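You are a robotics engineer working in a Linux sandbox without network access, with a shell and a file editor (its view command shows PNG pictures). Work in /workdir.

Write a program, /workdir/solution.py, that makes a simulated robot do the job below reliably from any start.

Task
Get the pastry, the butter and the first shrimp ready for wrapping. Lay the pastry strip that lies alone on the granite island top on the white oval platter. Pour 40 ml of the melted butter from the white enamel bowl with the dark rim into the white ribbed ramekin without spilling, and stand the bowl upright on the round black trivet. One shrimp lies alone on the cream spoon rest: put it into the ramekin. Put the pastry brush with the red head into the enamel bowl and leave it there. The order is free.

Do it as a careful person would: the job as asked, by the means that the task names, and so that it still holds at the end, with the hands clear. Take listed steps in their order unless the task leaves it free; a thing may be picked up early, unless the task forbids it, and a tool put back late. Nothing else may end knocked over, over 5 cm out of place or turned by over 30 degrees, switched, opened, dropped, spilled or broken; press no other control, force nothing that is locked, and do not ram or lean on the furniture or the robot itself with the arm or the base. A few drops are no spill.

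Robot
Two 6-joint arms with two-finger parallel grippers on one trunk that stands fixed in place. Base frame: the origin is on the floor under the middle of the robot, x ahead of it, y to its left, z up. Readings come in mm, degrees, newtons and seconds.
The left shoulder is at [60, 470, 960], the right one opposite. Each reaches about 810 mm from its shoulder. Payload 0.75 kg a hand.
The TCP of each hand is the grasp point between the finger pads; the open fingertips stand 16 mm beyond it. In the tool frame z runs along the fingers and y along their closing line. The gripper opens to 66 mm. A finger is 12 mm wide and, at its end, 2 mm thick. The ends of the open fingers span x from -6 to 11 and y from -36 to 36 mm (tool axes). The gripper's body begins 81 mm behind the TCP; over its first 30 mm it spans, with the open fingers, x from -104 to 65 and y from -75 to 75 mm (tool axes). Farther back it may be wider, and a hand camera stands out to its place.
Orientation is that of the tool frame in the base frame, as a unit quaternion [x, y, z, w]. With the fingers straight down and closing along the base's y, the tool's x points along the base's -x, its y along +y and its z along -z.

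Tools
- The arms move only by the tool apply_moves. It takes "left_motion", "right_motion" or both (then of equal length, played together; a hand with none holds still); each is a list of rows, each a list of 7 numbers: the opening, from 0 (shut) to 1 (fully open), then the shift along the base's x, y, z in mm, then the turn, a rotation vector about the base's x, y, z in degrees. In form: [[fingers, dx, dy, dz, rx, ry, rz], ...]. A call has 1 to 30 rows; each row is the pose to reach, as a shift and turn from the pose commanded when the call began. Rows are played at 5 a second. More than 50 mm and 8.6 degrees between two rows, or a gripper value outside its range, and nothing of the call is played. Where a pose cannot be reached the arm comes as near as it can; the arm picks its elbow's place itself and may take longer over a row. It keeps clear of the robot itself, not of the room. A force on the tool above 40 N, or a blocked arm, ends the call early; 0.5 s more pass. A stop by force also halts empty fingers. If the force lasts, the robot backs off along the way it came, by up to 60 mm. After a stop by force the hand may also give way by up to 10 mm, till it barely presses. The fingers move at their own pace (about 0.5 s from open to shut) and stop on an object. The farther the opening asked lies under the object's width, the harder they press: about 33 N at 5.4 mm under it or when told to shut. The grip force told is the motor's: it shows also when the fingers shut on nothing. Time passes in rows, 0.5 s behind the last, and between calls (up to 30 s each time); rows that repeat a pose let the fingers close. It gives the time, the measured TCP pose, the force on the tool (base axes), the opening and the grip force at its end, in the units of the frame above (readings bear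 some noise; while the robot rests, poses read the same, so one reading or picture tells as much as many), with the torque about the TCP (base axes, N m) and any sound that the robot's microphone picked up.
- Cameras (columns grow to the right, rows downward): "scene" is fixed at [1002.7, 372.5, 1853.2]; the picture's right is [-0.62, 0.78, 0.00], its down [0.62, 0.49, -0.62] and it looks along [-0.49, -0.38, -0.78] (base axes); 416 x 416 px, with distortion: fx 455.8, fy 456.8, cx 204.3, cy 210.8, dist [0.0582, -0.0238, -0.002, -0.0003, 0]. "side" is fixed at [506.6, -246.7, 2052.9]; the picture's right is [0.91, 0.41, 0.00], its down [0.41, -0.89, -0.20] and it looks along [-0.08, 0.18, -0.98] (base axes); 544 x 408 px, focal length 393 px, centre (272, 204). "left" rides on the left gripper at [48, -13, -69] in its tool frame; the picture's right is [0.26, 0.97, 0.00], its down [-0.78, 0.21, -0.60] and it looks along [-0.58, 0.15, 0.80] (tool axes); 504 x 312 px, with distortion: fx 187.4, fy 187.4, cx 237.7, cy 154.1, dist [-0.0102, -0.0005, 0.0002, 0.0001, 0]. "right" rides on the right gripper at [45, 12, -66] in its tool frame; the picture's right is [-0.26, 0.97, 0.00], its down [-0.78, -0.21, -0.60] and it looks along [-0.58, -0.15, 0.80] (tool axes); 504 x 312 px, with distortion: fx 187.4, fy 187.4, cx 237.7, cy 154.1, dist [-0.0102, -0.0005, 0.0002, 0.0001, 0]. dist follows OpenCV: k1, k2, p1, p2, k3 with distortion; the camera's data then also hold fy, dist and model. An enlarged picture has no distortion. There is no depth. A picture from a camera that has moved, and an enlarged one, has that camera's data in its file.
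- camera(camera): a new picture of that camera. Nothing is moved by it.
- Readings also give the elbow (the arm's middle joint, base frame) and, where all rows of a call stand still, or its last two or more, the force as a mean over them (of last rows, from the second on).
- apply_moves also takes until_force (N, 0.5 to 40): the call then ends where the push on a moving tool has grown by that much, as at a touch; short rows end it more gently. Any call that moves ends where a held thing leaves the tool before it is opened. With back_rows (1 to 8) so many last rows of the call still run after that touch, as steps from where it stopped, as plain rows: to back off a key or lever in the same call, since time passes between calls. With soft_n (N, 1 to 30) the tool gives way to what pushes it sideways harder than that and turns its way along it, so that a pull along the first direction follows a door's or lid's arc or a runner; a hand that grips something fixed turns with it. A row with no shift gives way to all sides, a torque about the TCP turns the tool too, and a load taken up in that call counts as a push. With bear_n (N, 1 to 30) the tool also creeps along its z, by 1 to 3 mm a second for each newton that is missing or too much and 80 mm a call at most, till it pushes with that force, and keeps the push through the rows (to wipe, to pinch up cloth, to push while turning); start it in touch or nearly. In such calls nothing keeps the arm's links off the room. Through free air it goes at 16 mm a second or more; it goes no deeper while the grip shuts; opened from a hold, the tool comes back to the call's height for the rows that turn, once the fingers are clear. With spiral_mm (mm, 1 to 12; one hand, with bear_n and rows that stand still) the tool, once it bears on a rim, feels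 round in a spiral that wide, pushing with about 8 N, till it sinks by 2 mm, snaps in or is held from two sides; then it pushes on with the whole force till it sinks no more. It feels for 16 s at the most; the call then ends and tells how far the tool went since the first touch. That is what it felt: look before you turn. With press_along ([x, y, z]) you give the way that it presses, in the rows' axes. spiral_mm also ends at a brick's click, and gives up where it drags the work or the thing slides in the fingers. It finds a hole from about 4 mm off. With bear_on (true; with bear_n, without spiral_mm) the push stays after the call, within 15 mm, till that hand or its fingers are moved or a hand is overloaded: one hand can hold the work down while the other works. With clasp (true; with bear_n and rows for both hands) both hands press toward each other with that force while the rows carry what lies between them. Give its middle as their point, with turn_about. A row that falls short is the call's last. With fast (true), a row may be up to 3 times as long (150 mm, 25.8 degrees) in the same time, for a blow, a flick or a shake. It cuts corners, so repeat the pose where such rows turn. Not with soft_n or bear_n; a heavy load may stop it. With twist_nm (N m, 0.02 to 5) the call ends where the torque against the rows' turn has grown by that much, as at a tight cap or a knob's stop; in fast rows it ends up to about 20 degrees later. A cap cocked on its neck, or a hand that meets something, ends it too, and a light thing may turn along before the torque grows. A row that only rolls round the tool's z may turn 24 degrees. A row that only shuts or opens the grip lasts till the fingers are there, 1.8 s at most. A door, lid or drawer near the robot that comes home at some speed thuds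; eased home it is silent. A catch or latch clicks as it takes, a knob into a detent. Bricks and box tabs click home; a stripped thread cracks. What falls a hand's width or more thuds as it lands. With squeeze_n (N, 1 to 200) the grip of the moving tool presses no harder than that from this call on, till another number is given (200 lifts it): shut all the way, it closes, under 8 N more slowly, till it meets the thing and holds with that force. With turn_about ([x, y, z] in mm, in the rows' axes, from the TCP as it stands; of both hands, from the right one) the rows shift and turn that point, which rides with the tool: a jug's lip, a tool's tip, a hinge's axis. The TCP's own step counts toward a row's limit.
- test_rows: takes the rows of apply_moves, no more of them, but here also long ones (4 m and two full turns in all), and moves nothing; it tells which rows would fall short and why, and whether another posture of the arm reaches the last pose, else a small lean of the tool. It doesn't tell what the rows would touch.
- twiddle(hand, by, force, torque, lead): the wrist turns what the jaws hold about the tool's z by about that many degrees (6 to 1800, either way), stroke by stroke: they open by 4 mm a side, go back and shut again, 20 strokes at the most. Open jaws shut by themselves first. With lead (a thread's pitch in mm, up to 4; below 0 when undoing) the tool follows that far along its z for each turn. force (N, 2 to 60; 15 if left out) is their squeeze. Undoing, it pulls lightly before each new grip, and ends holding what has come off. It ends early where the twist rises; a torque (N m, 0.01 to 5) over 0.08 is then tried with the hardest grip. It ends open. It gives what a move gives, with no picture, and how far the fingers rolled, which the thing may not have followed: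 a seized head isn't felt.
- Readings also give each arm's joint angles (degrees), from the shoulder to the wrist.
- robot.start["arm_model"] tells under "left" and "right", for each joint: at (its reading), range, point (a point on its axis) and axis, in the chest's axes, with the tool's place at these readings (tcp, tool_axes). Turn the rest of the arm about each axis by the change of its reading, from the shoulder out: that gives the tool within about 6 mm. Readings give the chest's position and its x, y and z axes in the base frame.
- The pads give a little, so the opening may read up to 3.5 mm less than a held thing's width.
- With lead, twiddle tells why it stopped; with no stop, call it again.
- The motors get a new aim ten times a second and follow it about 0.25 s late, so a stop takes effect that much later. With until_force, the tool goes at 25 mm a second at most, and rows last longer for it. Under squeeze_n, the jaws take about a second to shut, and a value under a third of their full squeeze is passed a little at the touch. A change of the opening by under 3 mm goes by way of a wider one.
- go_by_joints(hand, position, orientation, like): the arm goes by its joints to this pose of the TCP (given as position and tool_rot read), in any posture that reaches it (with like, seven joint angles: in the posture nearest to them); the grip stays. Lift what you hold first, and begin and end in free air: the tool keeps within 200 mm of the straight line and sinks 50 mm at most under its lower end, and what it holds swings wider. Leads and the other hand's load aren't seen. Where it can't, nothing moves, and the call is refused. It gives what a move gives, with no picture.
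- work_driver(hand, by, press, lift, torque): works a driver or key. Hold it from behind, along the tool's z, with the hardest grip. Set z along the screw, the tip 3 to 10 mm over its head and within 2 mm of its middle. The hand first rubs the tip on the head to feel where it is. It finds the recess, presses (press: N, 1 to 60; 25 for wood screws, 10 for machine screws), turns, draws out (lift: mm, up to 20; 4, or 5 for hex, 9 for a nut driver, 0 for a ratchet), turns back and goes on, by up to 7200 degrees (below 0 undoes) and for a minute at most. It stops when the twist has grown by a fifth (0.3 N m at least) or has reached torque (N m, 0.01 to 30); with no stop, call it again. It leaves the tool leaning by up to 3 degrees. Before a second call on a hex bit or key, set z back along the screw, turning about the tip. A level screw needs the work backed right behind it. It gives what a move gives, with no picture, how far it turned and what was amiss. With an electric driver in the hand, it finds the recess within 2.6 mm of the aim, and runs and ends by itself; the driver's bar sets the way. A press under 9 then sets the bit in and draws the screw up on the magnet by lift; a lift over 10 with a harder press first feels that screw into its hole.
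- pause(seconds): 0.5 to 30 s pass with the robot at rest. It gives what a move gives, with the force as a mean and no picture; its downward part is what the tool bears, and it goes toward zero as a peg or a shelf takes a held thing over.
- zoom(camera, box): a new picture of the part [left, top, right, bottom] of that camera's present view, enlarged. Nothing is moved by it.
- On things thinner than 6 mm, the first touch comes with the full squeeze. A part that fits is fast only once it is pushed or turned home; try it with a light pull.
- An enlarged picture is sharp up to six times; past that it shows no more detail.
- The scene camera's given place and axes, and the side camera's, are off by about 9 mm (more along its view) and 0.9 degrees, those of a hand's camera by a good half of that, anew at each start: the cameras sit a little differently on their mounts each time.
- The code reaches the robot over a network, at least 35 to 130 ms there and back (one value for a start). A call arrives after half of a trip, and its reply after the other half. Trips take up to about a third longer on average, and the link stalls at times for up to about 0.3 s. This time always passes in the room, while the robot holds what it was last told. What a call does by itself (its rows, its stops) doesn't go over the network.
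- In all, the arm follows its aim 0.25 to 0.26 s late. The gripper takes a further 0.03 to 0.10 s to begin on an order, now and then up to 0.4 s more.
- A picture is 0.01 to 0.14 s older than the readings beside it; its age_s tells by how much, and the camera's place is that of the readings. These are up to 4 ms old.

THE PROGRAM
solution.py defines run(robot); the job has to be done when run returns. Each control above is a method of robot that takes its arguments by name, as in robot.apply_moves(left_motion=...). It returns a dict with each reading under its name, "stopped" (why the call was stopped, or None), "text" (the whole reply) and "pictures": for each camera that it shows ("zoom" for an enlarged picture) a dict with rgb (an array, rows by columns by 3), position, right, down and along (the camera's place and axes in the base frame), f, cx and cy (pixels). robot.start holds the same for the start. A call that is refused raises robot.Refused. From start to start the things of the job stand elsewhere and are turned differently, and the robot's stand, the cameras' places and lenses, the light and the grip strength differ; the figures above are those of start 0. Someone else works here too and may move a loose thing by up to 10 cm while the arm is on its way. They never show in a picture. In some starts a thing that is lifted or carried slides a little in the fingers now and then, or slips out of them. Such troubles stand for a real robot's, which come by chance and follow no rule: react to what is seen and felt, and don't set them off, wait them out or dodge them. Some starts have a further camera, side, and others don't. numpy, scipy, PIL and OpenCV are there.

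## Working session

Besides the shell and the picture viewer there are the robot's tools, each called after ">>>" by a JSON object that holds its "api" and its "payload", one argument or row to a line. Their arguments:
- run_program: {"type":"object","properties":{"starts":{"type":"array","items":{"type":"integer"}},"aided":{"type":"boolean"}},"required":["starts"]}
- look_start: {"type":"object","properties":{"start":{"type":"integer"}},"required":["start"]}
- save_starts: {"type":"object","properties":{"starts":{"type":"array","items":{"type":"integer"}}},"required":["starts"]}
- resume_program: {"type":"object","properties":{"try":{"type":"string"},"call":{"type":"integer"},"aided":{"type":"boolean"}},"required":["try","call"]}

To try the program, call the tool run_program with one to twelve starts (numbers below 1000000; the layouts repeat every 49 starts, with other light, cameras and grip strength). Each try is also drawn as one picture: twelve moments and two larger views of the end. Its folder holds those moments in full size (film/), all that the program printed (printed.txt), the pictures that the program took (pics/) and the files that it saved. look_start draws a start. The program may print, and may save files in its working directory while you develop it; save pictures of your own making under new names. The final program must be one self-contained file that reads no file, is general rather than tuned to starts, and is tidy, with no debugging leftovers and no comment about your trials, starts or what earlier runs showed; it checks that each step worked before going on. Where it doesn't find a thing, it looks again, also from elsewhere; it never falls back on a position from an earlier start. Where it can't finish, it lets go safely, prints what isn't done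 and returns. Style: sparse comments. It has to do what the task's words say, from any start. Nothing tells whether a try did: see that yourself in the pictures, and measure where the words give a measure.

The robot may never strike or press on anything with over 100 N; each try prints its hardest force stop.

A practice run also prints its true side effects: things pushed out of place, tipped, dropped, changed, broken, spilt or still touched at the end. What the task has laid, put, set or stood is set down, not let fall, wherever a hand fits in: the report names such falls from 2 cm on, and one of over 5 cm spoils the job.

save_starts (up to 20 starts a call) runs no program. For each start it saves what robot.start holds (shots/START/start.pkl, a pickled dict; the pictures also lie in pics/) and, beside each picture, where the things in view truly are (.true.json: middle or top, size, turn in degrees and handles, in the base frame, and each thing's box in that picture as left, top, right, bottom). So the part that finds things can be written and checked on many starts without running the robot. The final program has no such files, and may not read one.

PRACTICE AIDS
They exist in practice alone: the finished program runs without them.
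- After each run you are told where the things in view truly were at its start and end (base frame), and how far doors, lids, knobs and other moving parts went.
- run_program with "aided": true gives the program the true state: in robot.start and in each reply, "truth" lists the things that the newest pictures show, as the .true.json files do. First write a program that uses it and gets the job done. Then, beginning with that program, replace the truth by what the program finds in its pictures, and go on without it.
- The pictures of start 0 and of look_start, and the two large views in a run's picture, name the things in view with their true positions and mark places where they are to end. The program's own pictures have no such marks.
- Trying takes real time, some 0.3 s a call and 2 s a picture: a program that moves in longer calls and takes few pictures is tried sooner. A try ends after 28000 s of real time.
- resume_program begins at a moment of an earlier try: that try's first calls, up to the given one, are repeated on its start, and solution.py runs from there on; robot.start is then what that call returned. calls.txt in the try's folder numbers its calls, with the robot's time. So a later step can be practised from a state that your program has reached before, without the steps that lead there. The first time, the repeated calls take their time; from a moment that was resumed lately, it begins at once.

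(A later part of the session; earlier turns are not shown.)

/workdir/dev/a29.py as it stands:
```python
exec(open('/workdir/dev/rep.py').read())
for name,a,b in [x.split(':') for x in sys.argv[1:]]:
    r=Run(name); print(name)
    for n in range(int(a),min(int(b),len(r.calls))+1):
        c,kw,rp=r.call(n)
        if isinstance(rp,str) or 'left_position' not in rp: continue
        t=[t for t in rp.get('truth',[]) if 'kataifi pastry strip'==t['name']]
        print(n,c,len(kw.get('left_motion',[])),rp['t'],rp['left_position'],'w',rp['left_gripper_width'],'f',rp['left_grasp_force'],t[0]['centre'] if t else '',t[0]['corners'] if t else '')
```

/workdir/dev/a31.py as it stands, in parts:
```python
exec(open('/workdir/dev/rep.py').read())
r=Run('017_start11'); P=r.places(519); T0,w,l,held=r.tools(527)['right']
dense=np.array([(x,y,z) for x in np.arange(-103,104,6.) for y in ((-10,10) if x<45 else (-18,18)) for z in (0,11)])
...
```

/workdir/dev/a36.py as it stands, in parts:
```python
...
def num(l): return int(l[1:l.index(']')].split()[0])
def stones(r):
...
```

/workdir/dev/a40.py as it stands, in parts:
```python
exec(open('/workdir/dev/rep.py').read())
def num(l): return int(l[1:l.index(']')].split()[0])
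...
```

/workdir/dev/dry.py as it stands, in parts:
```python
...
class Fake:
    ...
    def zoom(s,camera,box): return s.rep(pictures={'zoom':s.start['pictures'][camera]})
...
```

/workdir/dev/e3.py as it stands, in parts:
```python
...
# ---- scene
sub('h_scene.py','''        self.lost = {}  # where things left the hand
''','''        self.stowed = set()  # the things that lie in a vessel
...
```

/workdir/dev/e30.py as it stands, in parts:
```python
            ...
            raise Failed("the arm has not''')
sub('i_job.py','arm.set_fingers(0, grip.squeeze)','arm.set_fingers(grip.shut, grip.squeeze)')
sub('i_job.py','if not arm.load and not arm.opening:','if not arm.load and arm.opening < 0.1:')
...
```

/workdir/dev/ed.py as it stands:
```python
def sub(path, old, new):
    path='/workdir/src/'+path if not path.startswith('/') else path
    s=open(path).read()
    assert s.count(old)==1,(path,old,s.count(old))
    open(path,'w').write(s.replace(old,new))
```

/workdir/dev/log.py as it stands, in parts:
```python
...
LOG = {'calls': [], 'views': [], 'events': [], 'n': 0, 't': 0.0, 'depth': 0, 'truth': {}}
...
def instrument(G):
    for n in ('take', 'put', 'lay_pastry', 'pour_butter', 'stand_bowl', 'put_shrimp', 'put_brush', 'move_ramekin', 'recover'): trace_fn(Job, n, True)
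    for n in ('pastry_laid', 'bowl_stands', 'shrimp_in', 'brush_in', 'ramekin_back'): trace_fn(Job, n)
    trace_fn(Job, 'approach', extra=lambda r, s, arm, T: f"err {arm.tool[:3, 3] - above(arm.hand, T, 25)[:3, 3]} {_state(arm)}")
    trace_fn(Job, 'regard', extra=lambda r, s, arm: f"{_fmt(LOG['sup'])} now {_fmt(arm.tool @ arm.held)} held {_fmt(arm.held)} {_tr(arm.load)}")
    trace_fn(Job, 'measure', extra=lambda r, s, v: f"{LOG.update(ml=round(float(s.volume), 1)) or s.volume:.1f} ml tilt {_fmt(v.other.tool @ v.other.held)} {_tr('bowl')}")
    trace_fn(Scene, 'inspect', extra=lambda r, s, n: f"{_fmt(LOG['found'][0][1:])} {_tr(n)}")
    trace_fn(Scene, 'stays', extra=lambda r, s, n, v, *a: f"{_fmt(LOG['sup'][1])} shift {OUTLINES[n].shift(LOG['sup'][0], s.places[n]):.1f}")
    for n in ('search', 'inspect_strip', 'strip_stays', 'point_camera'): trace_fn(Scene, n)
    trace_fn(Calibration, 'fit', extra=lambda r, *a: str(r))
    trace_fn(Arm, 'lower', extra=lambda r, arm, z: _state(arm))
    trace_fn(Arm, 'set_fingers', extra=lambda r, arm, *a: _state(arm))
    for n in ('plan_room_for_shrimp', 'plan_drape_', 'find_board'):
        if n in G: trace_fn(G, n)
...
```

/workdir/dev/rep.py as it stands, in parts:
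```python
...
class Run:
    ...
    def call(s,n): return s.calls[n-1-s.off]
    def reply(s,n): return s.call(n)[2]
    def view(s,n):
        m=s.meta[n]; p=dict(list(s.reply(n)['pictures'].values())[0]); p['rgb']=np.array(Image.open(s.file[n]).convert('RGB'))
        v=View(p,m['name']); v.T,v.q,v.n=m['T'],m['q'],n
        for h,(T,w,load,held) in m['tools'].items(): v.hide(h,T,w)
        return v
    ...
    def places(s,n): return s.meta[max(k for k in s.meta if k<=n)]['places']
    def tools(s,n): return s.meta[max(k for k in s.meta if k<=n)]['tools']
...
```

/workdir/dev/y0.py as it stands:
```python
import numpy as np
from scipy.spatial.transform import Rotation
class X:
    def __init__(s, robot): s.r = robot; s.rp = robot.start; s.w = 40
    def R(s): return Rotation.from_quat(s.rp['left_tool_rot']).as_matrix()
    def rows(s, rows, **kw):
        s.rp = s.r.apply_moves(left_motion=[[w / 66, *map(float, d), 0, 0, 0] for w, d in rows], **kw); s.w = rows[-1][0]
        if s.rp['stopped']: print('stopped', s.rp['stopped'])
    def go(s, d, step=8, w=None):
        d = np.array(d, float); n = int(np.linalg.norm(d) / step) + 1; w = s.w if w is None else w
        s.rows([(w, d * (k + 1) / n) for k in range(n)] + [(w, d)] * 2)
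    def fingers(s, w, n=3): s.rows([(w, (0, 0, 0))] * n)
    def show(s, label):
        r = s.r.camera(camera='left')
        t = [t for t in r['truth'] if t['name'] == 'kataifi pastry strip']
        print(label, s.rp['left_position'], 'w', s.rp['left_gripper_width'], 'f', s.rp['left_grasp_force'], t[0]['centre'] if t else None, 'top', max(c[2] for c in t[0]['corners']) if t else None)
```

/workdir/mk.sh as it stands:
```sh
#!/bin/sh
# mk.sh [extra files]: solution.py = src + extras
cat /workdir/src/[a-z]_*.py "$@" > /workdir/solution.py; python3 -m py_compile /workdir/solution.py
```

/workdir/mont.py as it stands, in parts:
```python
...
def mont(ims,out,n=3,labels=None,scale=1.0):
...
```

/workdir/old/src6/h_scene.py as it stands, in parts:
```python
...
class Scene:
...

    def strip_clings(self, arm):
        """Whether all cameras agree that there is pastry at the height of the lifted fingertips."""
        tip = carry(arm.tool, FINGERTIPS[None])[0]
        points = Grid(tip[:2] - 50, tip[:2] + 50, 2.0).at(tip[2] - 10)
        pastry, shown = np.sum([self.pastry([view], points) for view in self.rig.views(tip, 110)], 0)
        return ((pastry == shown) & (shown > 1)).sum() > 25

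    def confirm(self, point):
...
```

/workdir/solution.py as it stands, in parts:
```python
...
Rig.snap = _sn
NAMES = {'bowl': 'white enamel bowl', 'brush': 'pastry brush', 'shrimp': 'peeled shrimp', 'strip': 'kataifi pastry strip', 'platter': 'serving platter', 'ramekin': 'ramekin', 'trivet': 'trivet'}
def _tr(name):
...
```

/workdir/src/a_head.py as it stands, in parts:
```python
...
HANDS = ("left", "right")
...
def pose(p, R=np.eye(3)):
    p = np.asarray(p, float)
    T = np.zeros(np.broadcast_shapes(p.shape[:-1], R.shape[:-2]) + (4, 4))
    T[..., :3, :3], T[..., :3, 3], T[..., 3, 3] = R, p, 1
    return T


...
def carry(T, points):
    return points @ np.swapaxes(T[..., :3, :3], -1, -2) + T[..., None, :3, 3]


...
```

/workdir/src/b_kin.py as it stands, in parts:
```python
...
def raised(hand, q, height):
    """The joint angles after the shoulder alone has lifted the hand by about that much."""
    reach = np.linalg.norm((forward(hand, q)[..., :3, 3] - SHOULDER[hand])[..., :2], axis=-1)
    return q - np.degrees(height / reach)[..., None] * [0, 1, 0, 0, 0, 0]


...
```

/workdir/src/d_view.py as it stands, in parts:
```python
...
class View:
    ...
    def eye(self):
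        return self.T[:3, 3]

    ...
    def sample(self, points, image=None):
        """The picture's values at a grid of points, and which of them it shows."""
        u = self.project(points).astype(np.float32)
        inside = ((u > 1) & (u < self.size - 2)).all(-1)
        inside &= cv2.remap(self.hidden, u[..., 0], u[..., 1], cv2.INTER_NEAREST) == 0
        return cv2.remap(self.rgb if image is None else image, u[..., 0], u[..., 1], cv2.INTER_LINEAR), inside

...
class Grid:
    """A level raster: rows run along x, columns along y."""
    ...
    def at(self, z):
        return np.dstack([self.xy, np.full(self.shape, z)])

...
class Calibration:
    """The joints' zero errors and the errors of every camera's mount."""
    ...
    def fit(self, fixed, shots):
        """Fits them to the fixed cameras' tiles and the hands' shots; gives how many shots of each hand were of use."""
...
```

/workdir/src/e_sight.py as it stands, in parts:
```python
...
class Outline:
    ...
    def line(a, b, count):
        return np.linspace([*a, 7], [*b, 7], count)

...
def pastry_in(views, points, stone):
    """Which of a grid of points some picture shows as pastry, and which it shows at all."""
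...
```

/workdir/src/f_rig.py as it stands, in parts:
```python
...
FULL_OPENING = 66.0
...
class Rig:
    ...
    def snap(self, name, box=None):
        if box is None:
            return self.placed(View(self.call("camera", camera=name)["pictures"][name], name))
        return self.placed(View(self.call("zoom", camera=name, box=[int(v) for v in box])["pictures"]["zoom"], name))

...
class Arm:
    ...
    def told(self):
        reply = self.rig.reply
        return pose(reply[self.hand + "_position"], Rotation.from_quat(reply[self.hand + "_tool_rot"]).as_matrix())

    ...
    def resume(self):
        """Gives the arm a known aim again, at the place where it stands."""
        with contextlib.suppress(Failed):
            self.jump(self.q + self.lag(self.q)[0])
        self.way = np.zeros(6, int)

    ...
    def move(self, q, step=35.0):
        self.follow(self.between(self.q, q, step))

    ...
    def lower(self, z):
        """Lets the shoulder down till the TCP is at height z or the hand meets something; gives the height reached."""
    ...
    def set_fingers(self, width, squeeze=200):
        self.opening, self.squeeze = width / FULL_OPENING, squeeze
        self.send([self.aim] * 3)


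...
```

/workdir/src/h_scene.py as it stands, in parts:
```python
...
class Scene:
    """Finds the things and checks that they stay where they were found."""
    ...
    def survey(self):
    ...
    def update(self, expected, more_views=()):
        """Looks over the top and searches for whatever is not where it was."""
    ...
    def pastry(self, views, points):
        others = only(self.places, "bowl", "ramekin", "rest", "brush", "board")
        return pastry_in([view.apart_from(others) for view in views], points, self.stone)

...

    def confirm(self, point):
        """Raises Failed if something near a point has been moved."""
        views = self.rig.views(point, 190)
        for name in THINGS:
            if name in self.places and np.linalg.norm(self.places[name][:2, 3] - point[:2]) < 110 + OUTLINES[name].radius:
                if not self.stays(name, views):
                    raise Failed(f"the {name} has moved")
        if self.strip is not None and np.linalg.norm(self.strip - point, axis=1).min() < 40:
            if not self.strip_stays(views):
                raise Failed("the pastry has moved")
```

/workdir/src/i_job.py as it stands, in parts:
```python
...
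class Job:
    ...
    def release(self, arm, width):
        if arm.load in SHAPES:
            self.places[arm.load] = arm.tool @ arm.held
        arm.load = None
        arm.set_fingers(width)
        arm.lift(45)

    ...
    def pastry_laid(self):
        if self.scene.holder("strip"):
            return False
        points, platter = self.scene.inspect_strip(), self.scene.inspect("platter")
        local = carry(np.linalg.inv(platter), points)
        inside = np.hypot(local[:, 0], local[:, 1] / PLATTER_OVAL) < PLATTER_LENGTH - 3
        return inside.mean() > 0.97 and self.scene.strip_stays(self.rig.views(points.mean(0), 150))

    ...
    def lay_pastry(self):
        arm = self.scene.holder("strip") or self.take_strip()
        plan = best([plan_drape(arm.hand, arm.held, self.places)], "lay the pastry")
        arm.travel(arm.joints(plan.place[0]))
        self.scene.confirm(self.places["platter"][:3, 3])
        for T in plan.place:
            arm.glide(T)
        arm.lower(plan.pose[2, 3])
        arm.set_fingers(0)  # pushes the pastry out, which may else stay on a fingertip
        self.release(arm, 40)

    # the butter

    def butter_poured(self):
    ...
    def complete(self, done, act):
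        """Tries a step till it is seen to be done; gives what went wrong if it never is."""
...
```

View /workdir/runs/026_start1012/film.png

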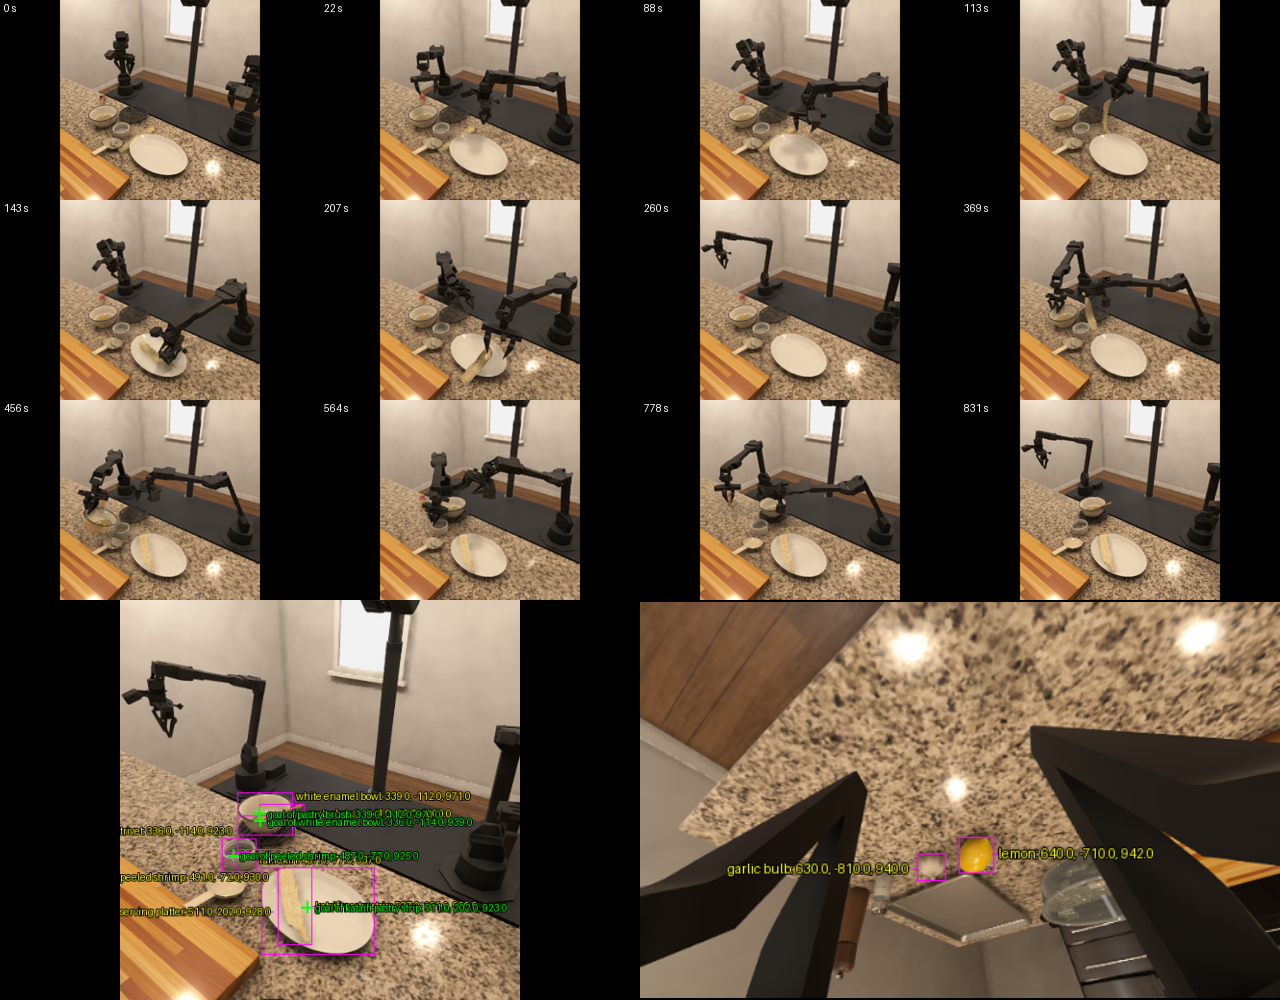

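```bash
cd /workdir/dev && python3 - <<'E'
exec(open('/workdir/dev/rep.py').read())
r=Run('026_start1012'); last=None
for n in range(60,130):
    rp=r.reply(n)
    t=[t for t in rp.get('truth',[]) if t['name']=='serving platter']
    if t and (t[0]['centre'],t[0]['yaw'])!=last: last=(t[0]['centre'],t[0]['yaw']); print(n,r.call(n)[0],last)
E
cat y0.py - > ../solution.py <<'E'
import cv2
def run(robot):
    x = X(robot); ims = []
    def pics():
        x.show('-')
        ims.append(robot.zoom(camera='left', box=[130, 60, 340, 190])['pictures']['zoom']['rgb'])
    pics(); x.fingers(66); pics(); x.go((0, 0, 30)); pics()
    x.fingers(40); x.go((0, 0, -75)); x.fingers(0, 5); pics(); x.fingers(40); x.go((0, 0, 45)); x.fingers(66); pics(); x.go((0, 0, 30)); pics()
    cv2.imwrite('m.png', np.concatenate([np.concatenate(ims[:3], 1), np.concatenate(ims[3:], 1)], 0)[:, :, ::-1])
E
```

```text
60 zoom ([510.0, 200.0, 928.0], -90.0)
109 apply_moves ([511.0, 202.0, 928.0], -96.0)
110 apply_moves ([511.0, 202.0, 928.0], -97.0)
```

>>> {"api": "resume_program", "payload": {
  "try": "026_start1012",
  "call": 111,
  "aided": true
}}

```text
start 1012: the program ran to its end; ended at 161 s after 21 calls; force stops 0; side effects: none; picture: runs/027_start1012/film.png
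truly, at the start (base frame, mm): kataifi pastry strip middle [478.0, 51.0, 919.0]; serving platter middle [510.0, 200.0, 928.0], turned -90.0 degrees; white enamel bowl middle [490.0, -200.0, 953.0], turned -90.0 degrees; ramekin middle [500.0, -50.0, 937.0], turned -90.0 degrees; trivet middle [336.0, -114.0, 923.0], turned 7.0 degrees; peeled shrimp middle [584.0, -17.0, 932.0]; pastry brush middle [362.0, -387.0, 920.0], turned -130.0 degrees; cream spoon rest middle [624.0, -18.0, 941.0], turned -90.0 degrees
truly, at the end (base frame, mm): kataifi pastry strip middle [527.0, 209.0, 926.0]; serving platter middle [511.0, 202.0, 928.0], turned -97.0 degrees; white enamel bowl middle [490.0, -200.0, 953.0], turned -90.0 degrees; ramekin middle [500.0, -50.0, 937.0], turned -90.0 degrees; trivet middle [336.0, -114.0, 923.0], turned 7.0 degrees; peeled shrimp middle [584.0, -17.0, 932.0]; pastry brush middle [362.0, -387.0, 920.0], turned -130.0 degrees; cream spoon rest middle [624.0, -18.0, 941.0], turned -90.0 degrees; black pot middle [855.0, 374.0, 983.0], turned -55.0 degrees; black pot lid middle [855.0, 374.0, 1081.0], turned -66.0 degrees
- [509.1, 274.3, 982.7] w 40.3 f 0.1 [525.0, 201.0, 947.0] top 965.0
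- [508.8, 273.8, 984.5] w 66.0 f 0.1 [535.0, 201.0, 947.0] top 968.0
- [509.8, 273.3, 1013.5] w 66.0 f 0.0 [543.0, 208.0, 963.0] top 996.0
- [509.3, 275.2, 955.0] w 0.0 f 31.2 [520.0, 207.0, 931.0] top 929.0
- [508.2, 275.9, 984.6] w 66.0 f 0.1 [527.0, 209.0, 926.0] top 929.0
- [509.4, 274.7, 1013.5] w 66.0 f 0.0 [527.0, 209.0, 926.0] top 929.0
```

```bash
cd /workdir && ls runs/027_start1012
```

```text
calls.txt
film
film.png
m.png
pics
printed.txt
solution.py
```

View /workdir/runs/027_start1012/m.png

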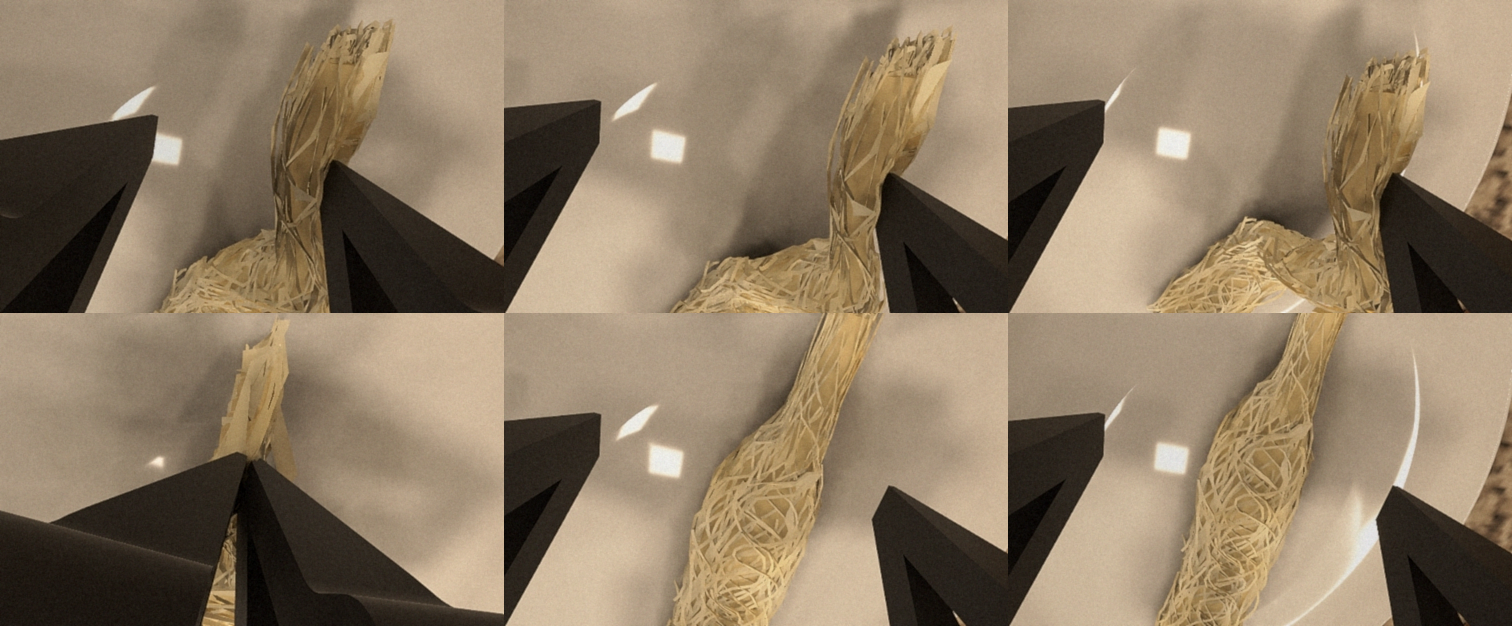

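```bash
cd /workdir/dev && cat > a42.py <<'E'
__name__='x'
exec(open('/workdir/dev/a36.py').read())
ims=[];lab=[]
for d in sorted(glob.glob('/workdir/runs/01[79]_start*')+glob.glob('/workdir/runs/026_start*')):
    L=open(d+'/dev.txt').read().split('\n'); r=Run(os.path.basename(d))
    n=num(next(l for l in L if 'set_fingers(left 40)' in l))+2
    while r.meta[n]['name']!='left': n+=1
    v=r.view(n); T,w=r.tools(n)['left'][:2]
    x,y=np.meshgrid(np.arange(-20,25,.25),np.arange(-36,36,.25),indexing='ij'); P=carry(T,np.dstack([x,y,0*x+15]))
    im=(255*(v.sample(P)[0][:,:,::-1]/255.)**.8).astype(np.uint8).copy()
    for s in(-1,1):
        c=int((s*w/2+36)*4); cv2.line(im,(c,int(16*4)),(c,int(29*4)),(0,0,255),1)
    ims.append(im); lab.append(os.path.basename(d)[2:])
mont(ims,'/tmp/a.png',6,lab)
E
python3 a42.py
```

```text
(no output)
```

View /tmp/a.png

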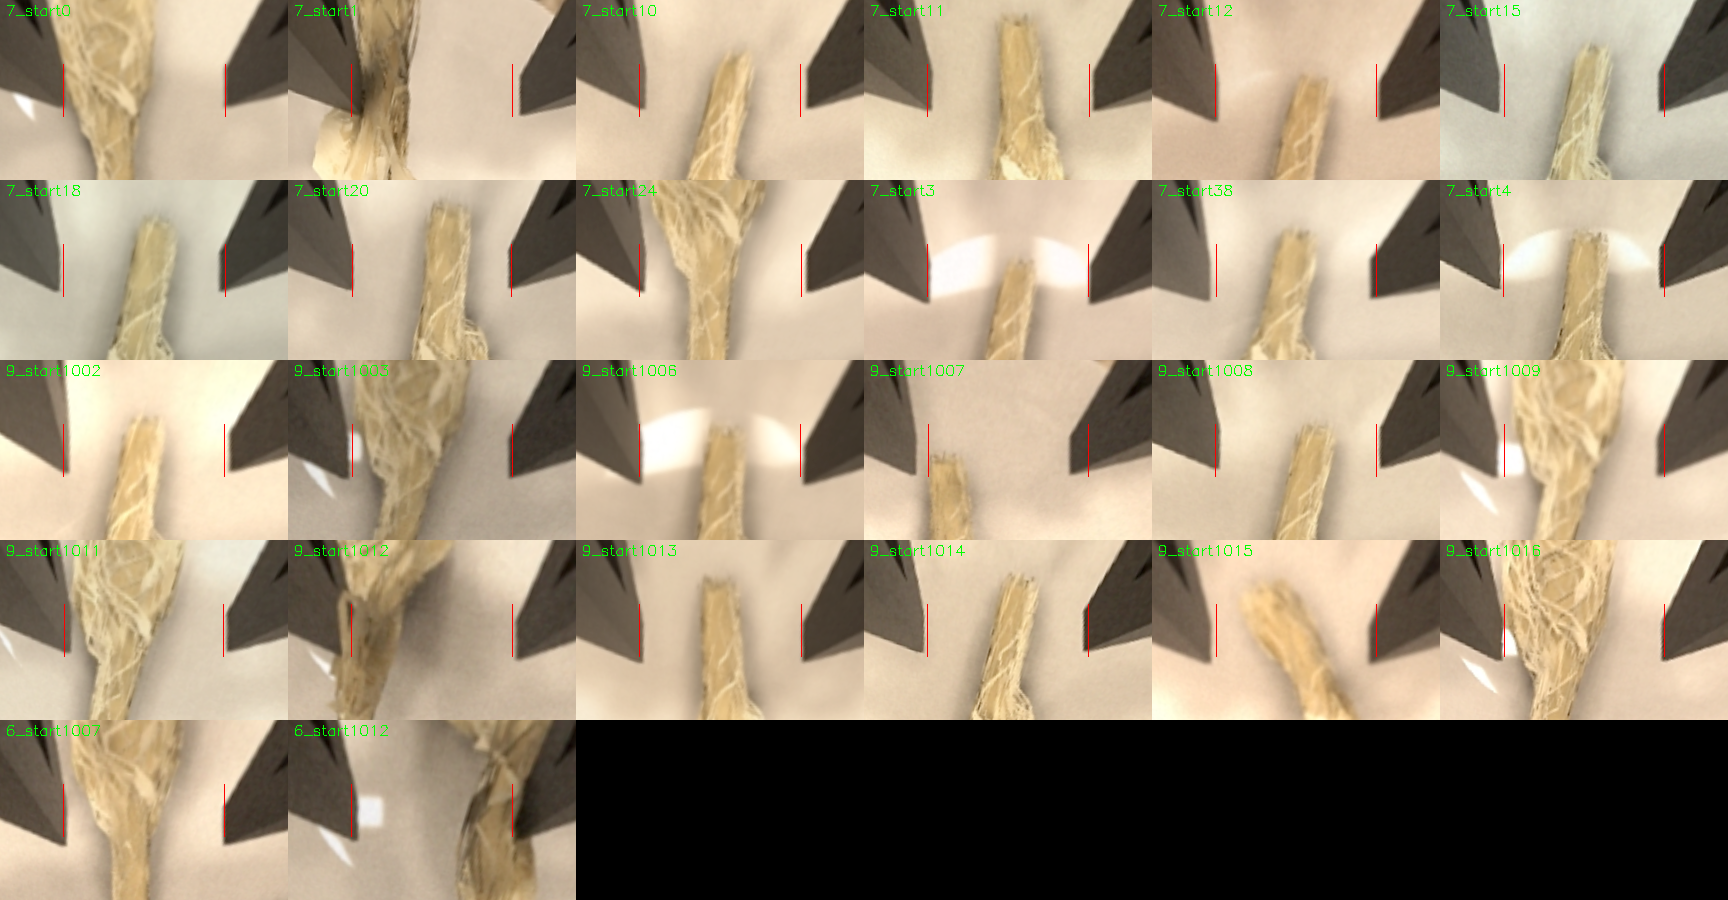

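```bash
cd /workdir/dev && python3 - <<'E'
from ed import sub
sub('h_scene.py','''    def confirm(self, point):''','''    def strip_clings(self, arm):
        """Whether a hand's camera shows pastry right beside one of its fingertips."""
        view, beside = self.rig.snap(arm.hand), Grid((-8, arm.width / 2 - 9), (18, arm.width / 2 - 2), 1.0).at(15)
        sides = (pastry_in([view], carry(arm.tool, beside * [1, side, 1]), self.stone) for side in (-1, 1))
        return any(pastry.sum() > 0.3 * shown.sum() for pastry, shown in sides)

    def confirm(self, point):''')
sub('i_job.py','''        arm.set_fingers(0)  # pushes the pastry out, which may else stay on a fingertip
        self.release(arm, 40)
''','''        low = raised(arm.hand, arm.q, 10)
        self.release(arm, 40)
        for _ in range(5):
            arm.set_fingers(FULL_OPENING)
            if not self.scene.strip_clings(arm):
                break
            arm.move(low, 8)
            arm.set_fingers(0)  # one finger wipes the pastry off the other
            self.release(arm, 40)
''')
E
cat > a43.py <<'E'
__name__='x'
exec(open('/workdir/dev/a36.py').read())
out=[]
for d in sorted(glob.glob('/workdir/runs/01[79]_start*')+glob.glob('/workdir/runs/026_start*')):
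    L=open(d+'/dev.txt').read().split('\n'); r=Run(os.path.basename(d)); st=stones(r)
    n=num(next(l for l in L if 'set_fingers(left 40)' in l))+2
    while r.meta[n]['name']!='left': n+=1
    v=r.view(n); T,w=r.tools(n)['left'][:2]
    beside=Grid((-8, w / 2 - 9), (18, w / 2 - 2), 1.0).at(15)
    out.append(os.path.basename(d)[2:]+' '+' '.join(f'{p.sum()}/{s.sum()}' for p,s in (pastry_in([v], carry(T, beside * [1, side, 1]), st) for side in (-1, 1))))
print(' | '.join(out))
E
python3 a43.py; cat x7.py
```

```text
7_start0 149/182 0/176 | 7_start1 93/182 0/168 | 7_start10 0/182 0/171 | 7_start11 0/182 0/181 | 7_start12 0/182 0/168 | 7_start15 0/182 0/173 | 7_start18 0/182 0/167 | 7_start20 0/182 0/175 | 7_start24 13/182 0/167 | 7_start3 0/182 0/172 | 7_start38 0/165 0/169 | 7_start4 0/182 0/168 | 9_start1002 0/161 0/163 | 9_start1003 111/182 0/168 | 9_start1006 0/182 0/168 | 9_start1007 87/182 0/165 | 9_start1008 0/182 0/169 | 9_start1009 87/182 0/165 | 9_start1011 97/182 0/168 | 9_start1012 112/182 0/166 | 9_start1013 0/182 0/168 | 9_start1014 0/182 0/166 | 9_start1015 20/182 0/168 | 9_start1016 139/182 0/169 | 6_start1007 54/182 0/170 | 6_start1012 0/182 90/167

# ======== experiment: clinging
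GRIPS['strip'] = GRIPS['strip']._replace(opening=48)
_psg = plan_strip_grasp
def plan_strip_grasp(points, places):
    p = _psg(points, places); v = unit(np.cross(p.place[:3, 0], UP)); v *= -np.sign(v[1])
    return p._replace(pose=shifted(p.pose, 9 * v), place=shifted(p.place, 9 * v))
def _state7(s, arm, tag):
    c = s.scene.strip_clings(arm); z = LOG['truth']['kataifi pastry strip']['top_z']
    say('Z', tag, c, z); print(tag, 'seen', c, 'top', z, end='; '); return z > 955
def _run7(s):
    s.scene.survey(); s.pastry_laid(); arm = s.take_strip(); s.lay_pastry(); arm.lift(15)
    low = TOP + 18
    for tag, widths in (('laid', (62,)), ('wide', (10, 40)), ('ten', (3, 40)), ('three', (0, 40)), ('zero', (0, 40)), ('zero2', ())):
        if not _state7(s, arm, tag): break
        arm.lift(-40); arm.lower(low)
        for w in widths: arm.set_fingers(w)
        arm.lift(60)
    print(s.pastry_laid())
Job.run = _run7
```

```bash
cd /workdir/dev && sed -i "s/for n in ('search', 'inspect_strip', 'strip_stays', 'point_camera')/for n in ('search', 'inspect_strip', 'strip_stays', 'point_camera', 'strip_clings')/" log.py && cat >> log.py <<'E'
_sc = Scene.strip_clings
def _scl(s, arm):
    c = _sc(s, arm)
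    if c: LOG.setdefault('fails', []).append(f"{LOG['n']} clings top {LOG['truth'].get('kataifi pastry strip', {}).get('top_z')}")
    return c
Scene.strip_clings = _scl
E
cat > x8.py <<'E'

def _run8(s):
    s.scene.survey(); print('trouble', s.complete(s.pastry_laid, s.lay_pastry))
Job.run = _run8
E
cd .. && ./mk.sh dev/log.py dev/x8.py
```

```text
(no output)
```

>>> {"api": "run_program", "payload": {
  "starts": [1012,1,1061,1003,1016,1007],
  "aided": true
}}

```text
start 1012: the program ran to its end; ended at 161 s after 144 calls; force stops 0; side effects: none; picture: runs/028_start1012/film.png
truly, at the start (base frame, mm): kataifi pastry strip middle [478.0, 51.0, 919.0]; serving platter middle [510.0, 200.0, 928.0], turned -90.0 degrees; white enamel bowl middle [490.0, -200.0, 953.0], turned -90.0 degrees; ramekin middle [500.0, -50.0, 937.0], turned -90.0 degrees; trivet middle [336.0, -114.0, 923.0], turned 7.0 degrees; peeled shrimp middle [584.0, -17.0, 932.0]; pastry brush middle [362.0, -387.0, 920.0], turned -130.0 degrees; cream spoon rest middle [624.0, -18.0, 941.0], turned -90.0 degrees
truly, at the end (base frame, mm): kataifi pastry strip middle [512.0, 203.0, 926.0]; serving platter middle [510.0, 200.0, 928.0], turned -90.0 degrees; white enamel bowl middle [490.0, -200.0, 953.0], turned -90.0 degrees; ramekin middle [500.0, -50.0, 937.0], turned -90.0 degrees; trivet middle [336.0, -114.0, 923.0], turned 7.0 degrees; peeled shrimp middle [584.0, -17.0, 932.0]; pastry brush middle [362.0, -387.0, 920.0], turned -130.0 degrees; cream spoon rest middle [624.0, -18.0, 941.0], turned -90.0 degrees; black pot lid middle [855.0, 374.0, 1081.0], turned -66.0 degrees; black pot middle [855.0, 374.0, 983.0], turned -55.0 degrees
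trouble None
t 160.5 calls 144 fails [] ml None

start 1: the program ran to its end; ended at 178 s after 134 calls; force stops 0; side effects: none; picture: runs/028_start1/film.png
truly, at the start (base frame, mm): kataifi pastry strip middle [478.0, 101.0, 919.0]; serving platter middle [510.0, 250.0, 928.0], turned -90.0 degrees; white enamel bowl middle [490.0, -150.0, 953.0], turned -90.0 degrees; ramekin middle [500.0, 0.0, 937.0], turned -90.0 degrees; trivet middle [330.0, -29.0, 923.0], turned -96.0 degrees; peeled shrimp middle [584.0, 33.0, 932.0]; pastry brush middle [527.0, -294.0, 920.0], turned -165.0 degrees; cream spoon rest middle [624.0, 32.0, 941.0], turned -90.0 degrees; lemon middle [640.0, -660.0, 942.0], turned -60.0 degrees
truly, at the end (base frame, mm): kataifi pastry strip middle [513.0, 254.0, 927.0]; serving platter middle [510.0, 250.0, 928.0], turned -90.0 degrees; white enamel bowl middle [490.0, -150.0, 953.0], turned -90.0 degrees; ramekin middle [500.0, 0.0, 937.0], turned -90.0 degrees; trivet middle [330.0, -29.0, 923.0], turned -96.0 degrees; peeled shrimp middle [584.0, 33.0, 932.0]; pastry brush middle [527.0, -294.0, 920.0], turned -165.0 degrees; cream spoon rest middle [624.0, 32.0, 941.0], turned -90.0 degrees; black pot lid middle [855.0, 424.0, 1081.0], turned -66.0 degrees; black pot middle [855.0, 424.0, 983.0], turned -55.0 degrees
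trouble None
t 177.3 calls 134 fails [] ml None

start 1061: the program ran to its end; ended at 179 s after 144 calls; force stops 0; side effects: none; picture: runs/028_start1061/film.png
truly, at the start (base frame, mm): kataifi pastry strip middle [478.0, 51.0, 919.0]; serving platter middle [510.0, 200.0, 928.0], turned -90.0 degrees; white enamel bowl middle [490.0, -200.0, 953.0], turned -90.0 degrees; ramekin middle [500.0, -50.0, 937.0], turned -90.0 degrees; trivet middle [336.0, -114.0, 923.0], turned 7.0 degrees; peeled shrimp middle [584.0, -17.0, 932.0]; pastry brush middle [362.0, -387.0, 920.0], turned -130.0 degrees; cream spoon rest middle [624.0, -18.0, 941.0], turned -90.0 degrees
truly, at the end (base frame, mm): kataifi pastry strip middle [509.0, 202.0, 926.0]; serving platter middle [510.0, 200.0, 928.0], turned -90.0 degrees; white enamel bowl middle [490.0, -200.0, 953.0], turned -90.0 degrees; ramekin middle [500.0, -50.0, 937.0], turned -90.0 degrees; trivet middle [336.0, -114.0, 923.0], turned 7.0 degrees; peeled shrimp middle [584.0, -17.0, 932.0]; pastry brush middle [362.0, -387.0, 920.0], turned -130.0 degrees; cream spoon rest middle [624.0, -18.0, 941.0], turned -90.0 degrees; black pot lid middle [855.0, 374.0, 1081.0], turned -66.0 degrees; black pot middle [855.0, 374.0, 983.0], turned -55.0 degrees
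trouble None
t 178.6 calls 144 fails [] ml None

start 1003: the program ran to its end; ended at 169 s after 151 calls; force stops 0; side effects: none; picture: runs/028_start1003/film.png
truly, at the start (base frame, mm): kataifi pastry strip middle [528.0, 101.0, 919.0]; serving platter middle [560.0, 250.0, 928.0], turned -90.0 degrees; white enamel bowl middle [540.0, -150.0, 953.0], turned -90.0 degrees; ramekin middle [550.0, 0.0, 937.0], turned -90.0 degrees; trivet middle [386.0, -44.0, 923.0], turned -78.0 degrees; peeled shrimp middle [634.0, 33.0, 932.0]; pastry brush middle [599.0, -349.0, 920.0], turned -160.0 degrees
truly, at the end (base frame, mm): kataifi pastry strip middle [565.0, 249.0, 926.0]; serving platter middle [560.0, 250.0, 928.0], turned -90.0 degrees; white enamel bowl middle [540.0, -150.0, 953.0], turned -90.0 degrees; ramekin middle [550.0, 0.0, 937.0], turned -90.0 degrees; trivet middle [386.0, -44.0, 923.0], turned -78.0 degrees; peeled shrimp middle [634.0, 33.0, 932.0]; pastry brush middle [599.0, -349.0, 920.0], turned -160.0 degrees; cream spoon rest middle [674.0, 32.0, 941.0], turned -90.0 degrees; black pot lid middle [905.0, 424.0, 1081.0], turned -66.0 degrees; black pot middle [905.0, 424.0, 983.0], turned -55.0 degrees
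trouble None
t 167.9 calls 151 fails [] ml None

start 1016: the program ran to its end; ended at 168 s after 144 calls; force stops 0; side effects: none; picture: runs/028_start1016/film.png
truly, at the start (base frame, mm): kataifi pastry strip middle [478.0, 51.0, 919.0]; serving platter middle [510.0, 200.0, 928.0], turned -90.0 degrees; white enamel bowl middle [534.0, -193.0, 953.0], turned 4.0 degrees; ramekin middle [500.0, -50.0, 937.0], turned -90.0 degrees; trivet middle [325.0, -122.0, 923.0], turned -90.0 degrees; peeled shrimp middle [584.0, -17.0, 932.0]; pastry brush middle [409.0, -334.0, 920.0], turned -13.0 degrees; cream spoon rest middle [624.0, -18.0, 941.0], turned -90.0 degrees
truly, at the end (base frame, mm): kataifi pastry strip middle [510.0, 202.0, 926.0]; serving platter middle [510.0, 200.0, 928.0], turned -90.0 degrees; white enamel bowl middle [534.0, -193.0, 953.0], turned 4.0 degrees; ramekin middle [500.0, -50.0, 937.0], turned -90.0 degrees; trivet middle [325.0, -122.0, 923.0], turned -90.0 degrees; peeled shrimp middle [584.0, -17.0, 932.0]; pastry brush middle [409.0, -334.0, 920.0], turned -13.0 degrees; cream spoon rest middle [624.0, -18.0, 941.0], turned -90.0 degrees; black pot lid middle [855.0, 374.0, 1081.0], turned -66.0 degrees; black pot middle [855.0, 374.0, 983.0], turned -55.0 degrees
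trouble None
t 166.8 calls 144 fails [] ml None

start 1007: the program ran to its end; ended at 244 s after 215 calls; force stops 0; side effects: none; picture: runs/028_start1007/film.png
truly, at the start (base frame, mm): kataifi pastry strip middle [478.0, 101.0, 919.0]; serving platter middle [510.0, 250.0, 928.0], turned -90.0 degrees; white enamel bowl middle [520.0, -153.0, 953.0], turned 170.0 degrees; ramekin middle [500.0, 0.0, 937.0], turned -90.0 degrees; trivet middle [325.0, -72.0, 923.0], turned -90.0 degrees; peeled shrimp middle [584.0, 33.0, 932.0]; pastry brush middle [535.0, -307.0, 920.0], turned -11.0 degrees; cream spoon rest middle [624.0, 32.0, 941.0], turned -90.0 degrees
truly, at the end (base frame, mm): kataifi pastry strip middle [508.0, 253.0, 927.0]; serving platter middle [510.0, 250.0, 928.0], turned -90.0 degrees; white enamel bowl middle [520.0, -153.0, 953.0], turned 170.0 degrees; ramekin middle [500.0, 0.0, 937.0], turned -90.0 degrees; trivet middle [325.0, -72.0, 923.0], turned -90.0 degrees; peeled shrimp middle [584.0, 33.0, 932.0]; pastry brush middle [535.0, -307.0, 920.0], turned -11.0 degrees; cream spoon rest middle [624.0, 32.0, 941.0], turned -90.0 degrees; lemon middle [640.0, -660.0, 942.0], turned -60.0 degrees; black pot lid middle [855.0, 424.0, 1081.0], turned -66.0 degrees; black pot middle [855.0, 424.0, 983.0], turned -55.0 degrees; garlic bulb middle [630.0, -760.0, 940.0], turned -90.0 degrees
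trouble None
t 243.7 calls 215 fails [] ml None
```

```bash
cd /workdir/dev && python3 - <<'E'
from ed import sub
sub('i_job.py','''        arm.lower(plan.pose[2, 3])
        low = raised(arm.hand, arm.q, 10)
''','''        arm.lower(plan.pose[2, 3])
        self.release_strip(arm)

    def release_strip(self, arm):
        low = raised(arm.hand, arm.q, 10)
''')
E
python3 a29.py 028_start1007:84:104 | cut -c1-88; grep -n "inspect_strip\|pastry_laid\|take(strip\|set_fingers" ../runs/028_start1007/dev.txt | cut -c1-150
cat > a44.py <<'E'
__name__='x'
exec(open('/workdir/dev/a36.py').read())
def raw(r,n):
    v=r.view(n); v.T=v.told; return v
out={}
for name in ('017_start1','019_start1012'):
    r=Run(name); L=open(r.dir+'/dev.txt').read().split('\n'); nfit=max(num(l) for l in L if ' fit(' in l)
    vs=[raw(r,n) for n in sorted(r.meta) if n<=nfit]; fixed={k:[v for v in vs if v.name==k] for k in ('scene','side')}
    c=Calibration(list(fixed)); c.fit(fixed,[v for v in vs if v.name in HANDS])
    f=lambda d:{k:np.asarray(v).tolist() for k,v in d.items()}
    out[name]=(f(c.mount),f(c.zero),f(stones(r)),f(r.places(100)))
open('/workdir/dev/x9.py','w').write('\nSTATE = '+repr(out)+'''
def _run9(s):
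    arm = s.rig.arms['left']
    for d, new in zip((s.rig.calibration.mount, s.rig.calibration.zero, s.scene.stone, s.places), STATE['017_start1' if arm.told[1, 3] < 220 else '019_start1012']):
        d.update({k: np.array(v) for k, v in new.items()})
    arm.opening = min(arm.width, 3) / 66; arm.resume(); arm.load, arm.held = 'strip', np.eye(4)
    s.release_strip(arm); print('laid', s.pastry_laid())
Job.run = _run9
''')
E
python3 a44.py && cd .. && ./mk.sh dev/log.py dev/x9.py
```

```text
028_start1007
84 apply_moves 2 102.7 [393.2, 111.3, 943.0] w 60.1 f 0.1 [478.0, 101.0, 919.0] [[585.0,
85 apply_moves 2 103.6 [393.1, 111.2, 938.0] w 60.1 f 0.0 [478.0, 101.0, 919.0] [[585.0,
86 apply_moves 2 104.5 [393.2, 111.0, 934.3] w 60.1 f 0.0 [478.0, 101.0, 919.0] [[585.0,
87 apply_moves 2 105.5 [393.4, 111.1, 932.4] w 60.1 f 0.0 [478.0, 101.0, 919.0] [[585.0,
88 apply_moves 2 106.4 [393.4, 111.1, 932.1] w 60.1 f 0.1 [478.0, 101.0, 919.0] [[585.0,
89 apply_moves 2 107.4 [393.4, 111.0, 932.1] w 59.9 f 0.1 [478.0, 101.0, 919.0] [[585.0,
90 apply_moves 1 108.1 [393.4, 110.9, 932.3] w 59.8 f 0.1 [478.0, 101.0, 919.0] [[585.0,
91 apply_moves 3 109.9 [392.9, 110.3, 932.3] w 3.4 f 2.3 [477.0, 98.0, 920.0] [[585.0, 1
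92 apply_moves 21 114.6 [370.5, 135.0, 1137.9] w 3.4 f 1.8 [414.0, 122.0, 1061.0] [[431.
93 apply_moves 30 121.3 [447.3, 329.2, 1180.1] w 3.4 f 2.4 [466.0, 356.0, 1088.0] [[488.
94 apply_moves 5 122.9 [451.9, 356.2, 1179.7] w 3.4 f 1.9 [463.0, 381.0, 1085.0] [[451.0
99 apply_moves 10 125.6 [471.3, 353.9, 1140.4] w 3.4 f 2.5 [478.0, 383.0, 1052.0] [[470.
100 apply_moves 12 128.7 [488.2, 297.2, 1101.8] w 3.4 f 2.0 [488.0, 332.0, 1019.0] [[487
101 apply_moves 10 131.2 [498.6, 249.0, 1063.9] w 3.4 f 2.2 [496.0, 295.0, 987.0] [[497.
102 apply_moves 9 133.6 [506.3, 217.9, 1024.9] w 3.4 f 2.8 [499.0, 278.0, 962.0] [[505.0
103 apply_moves 8 135.7 [509.3, 194.1, 988.0] w 3.4 f 2.1 [499.0, 266.0, 943.0] [[508.0,
104 apply_moves 7 137.6 [510.0, 175.9, 955.2] w 3.4 f 2.3 [499.0, 258.0, 931.0] [[509.0,
11:[ 61  79.0]  inspect_strip() -> pts2341@[470.6 100.8 918. ]  
14:[ 66  82.9]  pastry_laid() -> False  
16:[ 66  82.9]    > take(strip Plan(-3.5 left <[395.2 113.4 935.9] x168 z174/-12> | <[468.9  98.2 918. ] x-12 z0/0>) 12.00)
17:[ 67  85.0]      set_fingers(left 60) -> None <[ 495.6  304.9 1063.9] x-152 z165/-70> w60.1 q[-14.  14.  72. -17.  84. -42.] e[-0.  -0.6 -0.  -0.1 
29:[ 91 109.9]      set_fingers(left 3 200) -> None <[395.2 110.4 933.8] x168 z174/-11> w3.4 q[-47.  25.  79.  -0.  71. -36.] e[ 0.  -1.5 -0.3  0.  -0
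33:[111 144.4]    set_fingers(left 40) -> None <[511.3 175.9 945. ] x-89 z180/-11> w40.5 q[ -32.   40.   52.   -4.   88. -122.] e[-0.1 -1.9  0.3 -0.  
34:[113 147.7]    set_fingers(left 66.00) -> None <[510.  176.3 991.7] x-89 z175/-34> w65.9 q[ -32.   34.   53.   -4.   87. -122.] e[-0.1 -2.8 -0.2  0
37:[130 154.0]  inspect_strip() -> pts2525@[498.8 286.5 924.7]  
40:[136 157.4]  pastry_laid() -> False  
42:[136 157.4]    > take(strip Plan(-6.3 left <[512.9 180.7 941.9] x94 z174/-86> | <[507.5 257.3 924. ] x94 z0/0>) 12.00)
43:[137 160.2]      set_fingers(left 60) -> None <[ 476.5  234.6 1072.8] x-76 z170/34> w60.1 q[ -32.   22.   58.    5.   96. -134.] e[-0.3 -0.2 -0.7  
53:[160 184.2]      set_fingers(left 3 200) -> None <[512.7 181.1 940.6] x94 z174/-90> w3.4 q[-29.  36.  59.  -9.  81.  58.] e[ 0.  -1.7  0.  -0.1 -0.
60:[188 224.6]    set_fingers(left 40) -> None <[512.  169.8 952.4] x91 z179/-32> w40.0 q[-32.  40.  51.  -4.  88.  57.] e[-0.1 -1.1 -0.4 -0.1  0.1  0
61:[191 233.8]    set_fingers(left 66.00) -> None <[ 509.9  171.2 1005. ] x91 z173/-32> w65.9 q[-32.  34.  51.  -4.  88.  57.] e[-0.1 -2.8 -0.2 -0.2 -
64:[207 240.2]  inspect_strip() -> pts2088@[508.1 269.8 924.5]  
68:[215 243.7]  pastry_laid() -> True  
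```

>>> {"api": "resume_program", "payload": {
  "try": "017_start1",
  "call": 108,
  "aided": true
}}

```text
start 1: the program crashed; ended at 153 s after 0 calls; force stops 0; side effects: kataifi strip is still touched; picture: runs/029_start1/film.png
truly, at the start (base frame, mm): kataifi pastry strip middle [478.0, 101.0, 919.0]; serving platter middle [510.0, 250.0, 928.0], turned -90.0 degrees; white enamel bowl middle [490.0, -150.0, 953.0], turned -90.0 degrees; ramekin middle [500.0, 0.0, 937.0], turned -90.0 degrees; trivet middle [330.0, -29.0, 923.0], turned -96.0 degrees; peeled shrimp middle [584.0, 33.0, 932.0]; pastry brush middle [527.0, -294.0, 920.0], turned -165.0 degrees; cream spoon rest middle [624.0, 32.0, 941.0], turned -90.0 degrees; lemon middle [640.0, -660.0, 942.0], turned -60.0 degrees
truly, at the end (base frame, mm): kataifi pastry strip middle [506.0, 251.0, 929.0]; serving platter middle [510.0, 250.0, 928.0], turned -90.0 degrees; white enamel bowl middle [490.0, -150.0, 953.0], turned -90.0 degrees; ramekin middle [500.0, 0.0, 937.0], turned -90.0 degrees; trivet middle [330.0, -29.0, 923.0], turned -96.0 degrees; peeled shrimp middle [584.0, 33.0, 932.0]; pastry brush middle [527.0, -294.0, 920.0], turned -165.0 degrees; cream spoon rest middle [624.0, 32.0, 941.0], turned -90.0 degrees; black pot middle [855.0, 424.0, 983.0], turned -55.0 degrees; black pot lid middle [855.0, 424.0, 1081.0], turned -66.0 degrees
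Traceback (most recent call last):
  File "solution.py", line 1998, in run
    try: _run(Recorder(robot))
         ~~~~^^^^^^^^^^^^^^^^^
  File "solution.py", line 1908, in run
    Job(robot).run()
    ~~~^^^^^^^
  File "solution.py", line 1612, in __init__
    self.rig = Rig(robot)
               ~~~^^^^^^^
  File "solution.py", line 809, in __init__
    self.arms = {hand: Arm(self, hand) for hand in HANDS}
                       ~~~^^^^^^^^^^^^
  File "solution.py", line 920, in __init__
    self.mount = np.linalg.inv(self.told) @ rig.first[hand].told
                                            ~~~~~~~~~^^^^^^
KeyError: 'left'
t 0.0 calls 0 fails [] ml None
Traceback (most recent call last):
  File "solution.py", line 1998, in run
    try: _run(Recorder(robot))
         ~~~~^^^^^^^^^^^^^^^^^
  File "solution.py", line 1908, in run
    Job(robot).run()
    ~~~^^^^^^^
  File "solution.py", line 1612, in __init__
    self.rig = Rig(robot)
               ~~~^^^^^^^
  File "solution.py", line 809, in __init__
    self.arms = {hand: Arm(self, hand) for hand in HANDS}
                       ~~~^^^^^^^^^^^^
  File "solution.py", line 920, in __init__
    self.mount = np.linalg.inv(self.told) @ rig.first[hand].told
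                                            ~~~~~~~~~^^^^^^
KeyError: 'left'
```

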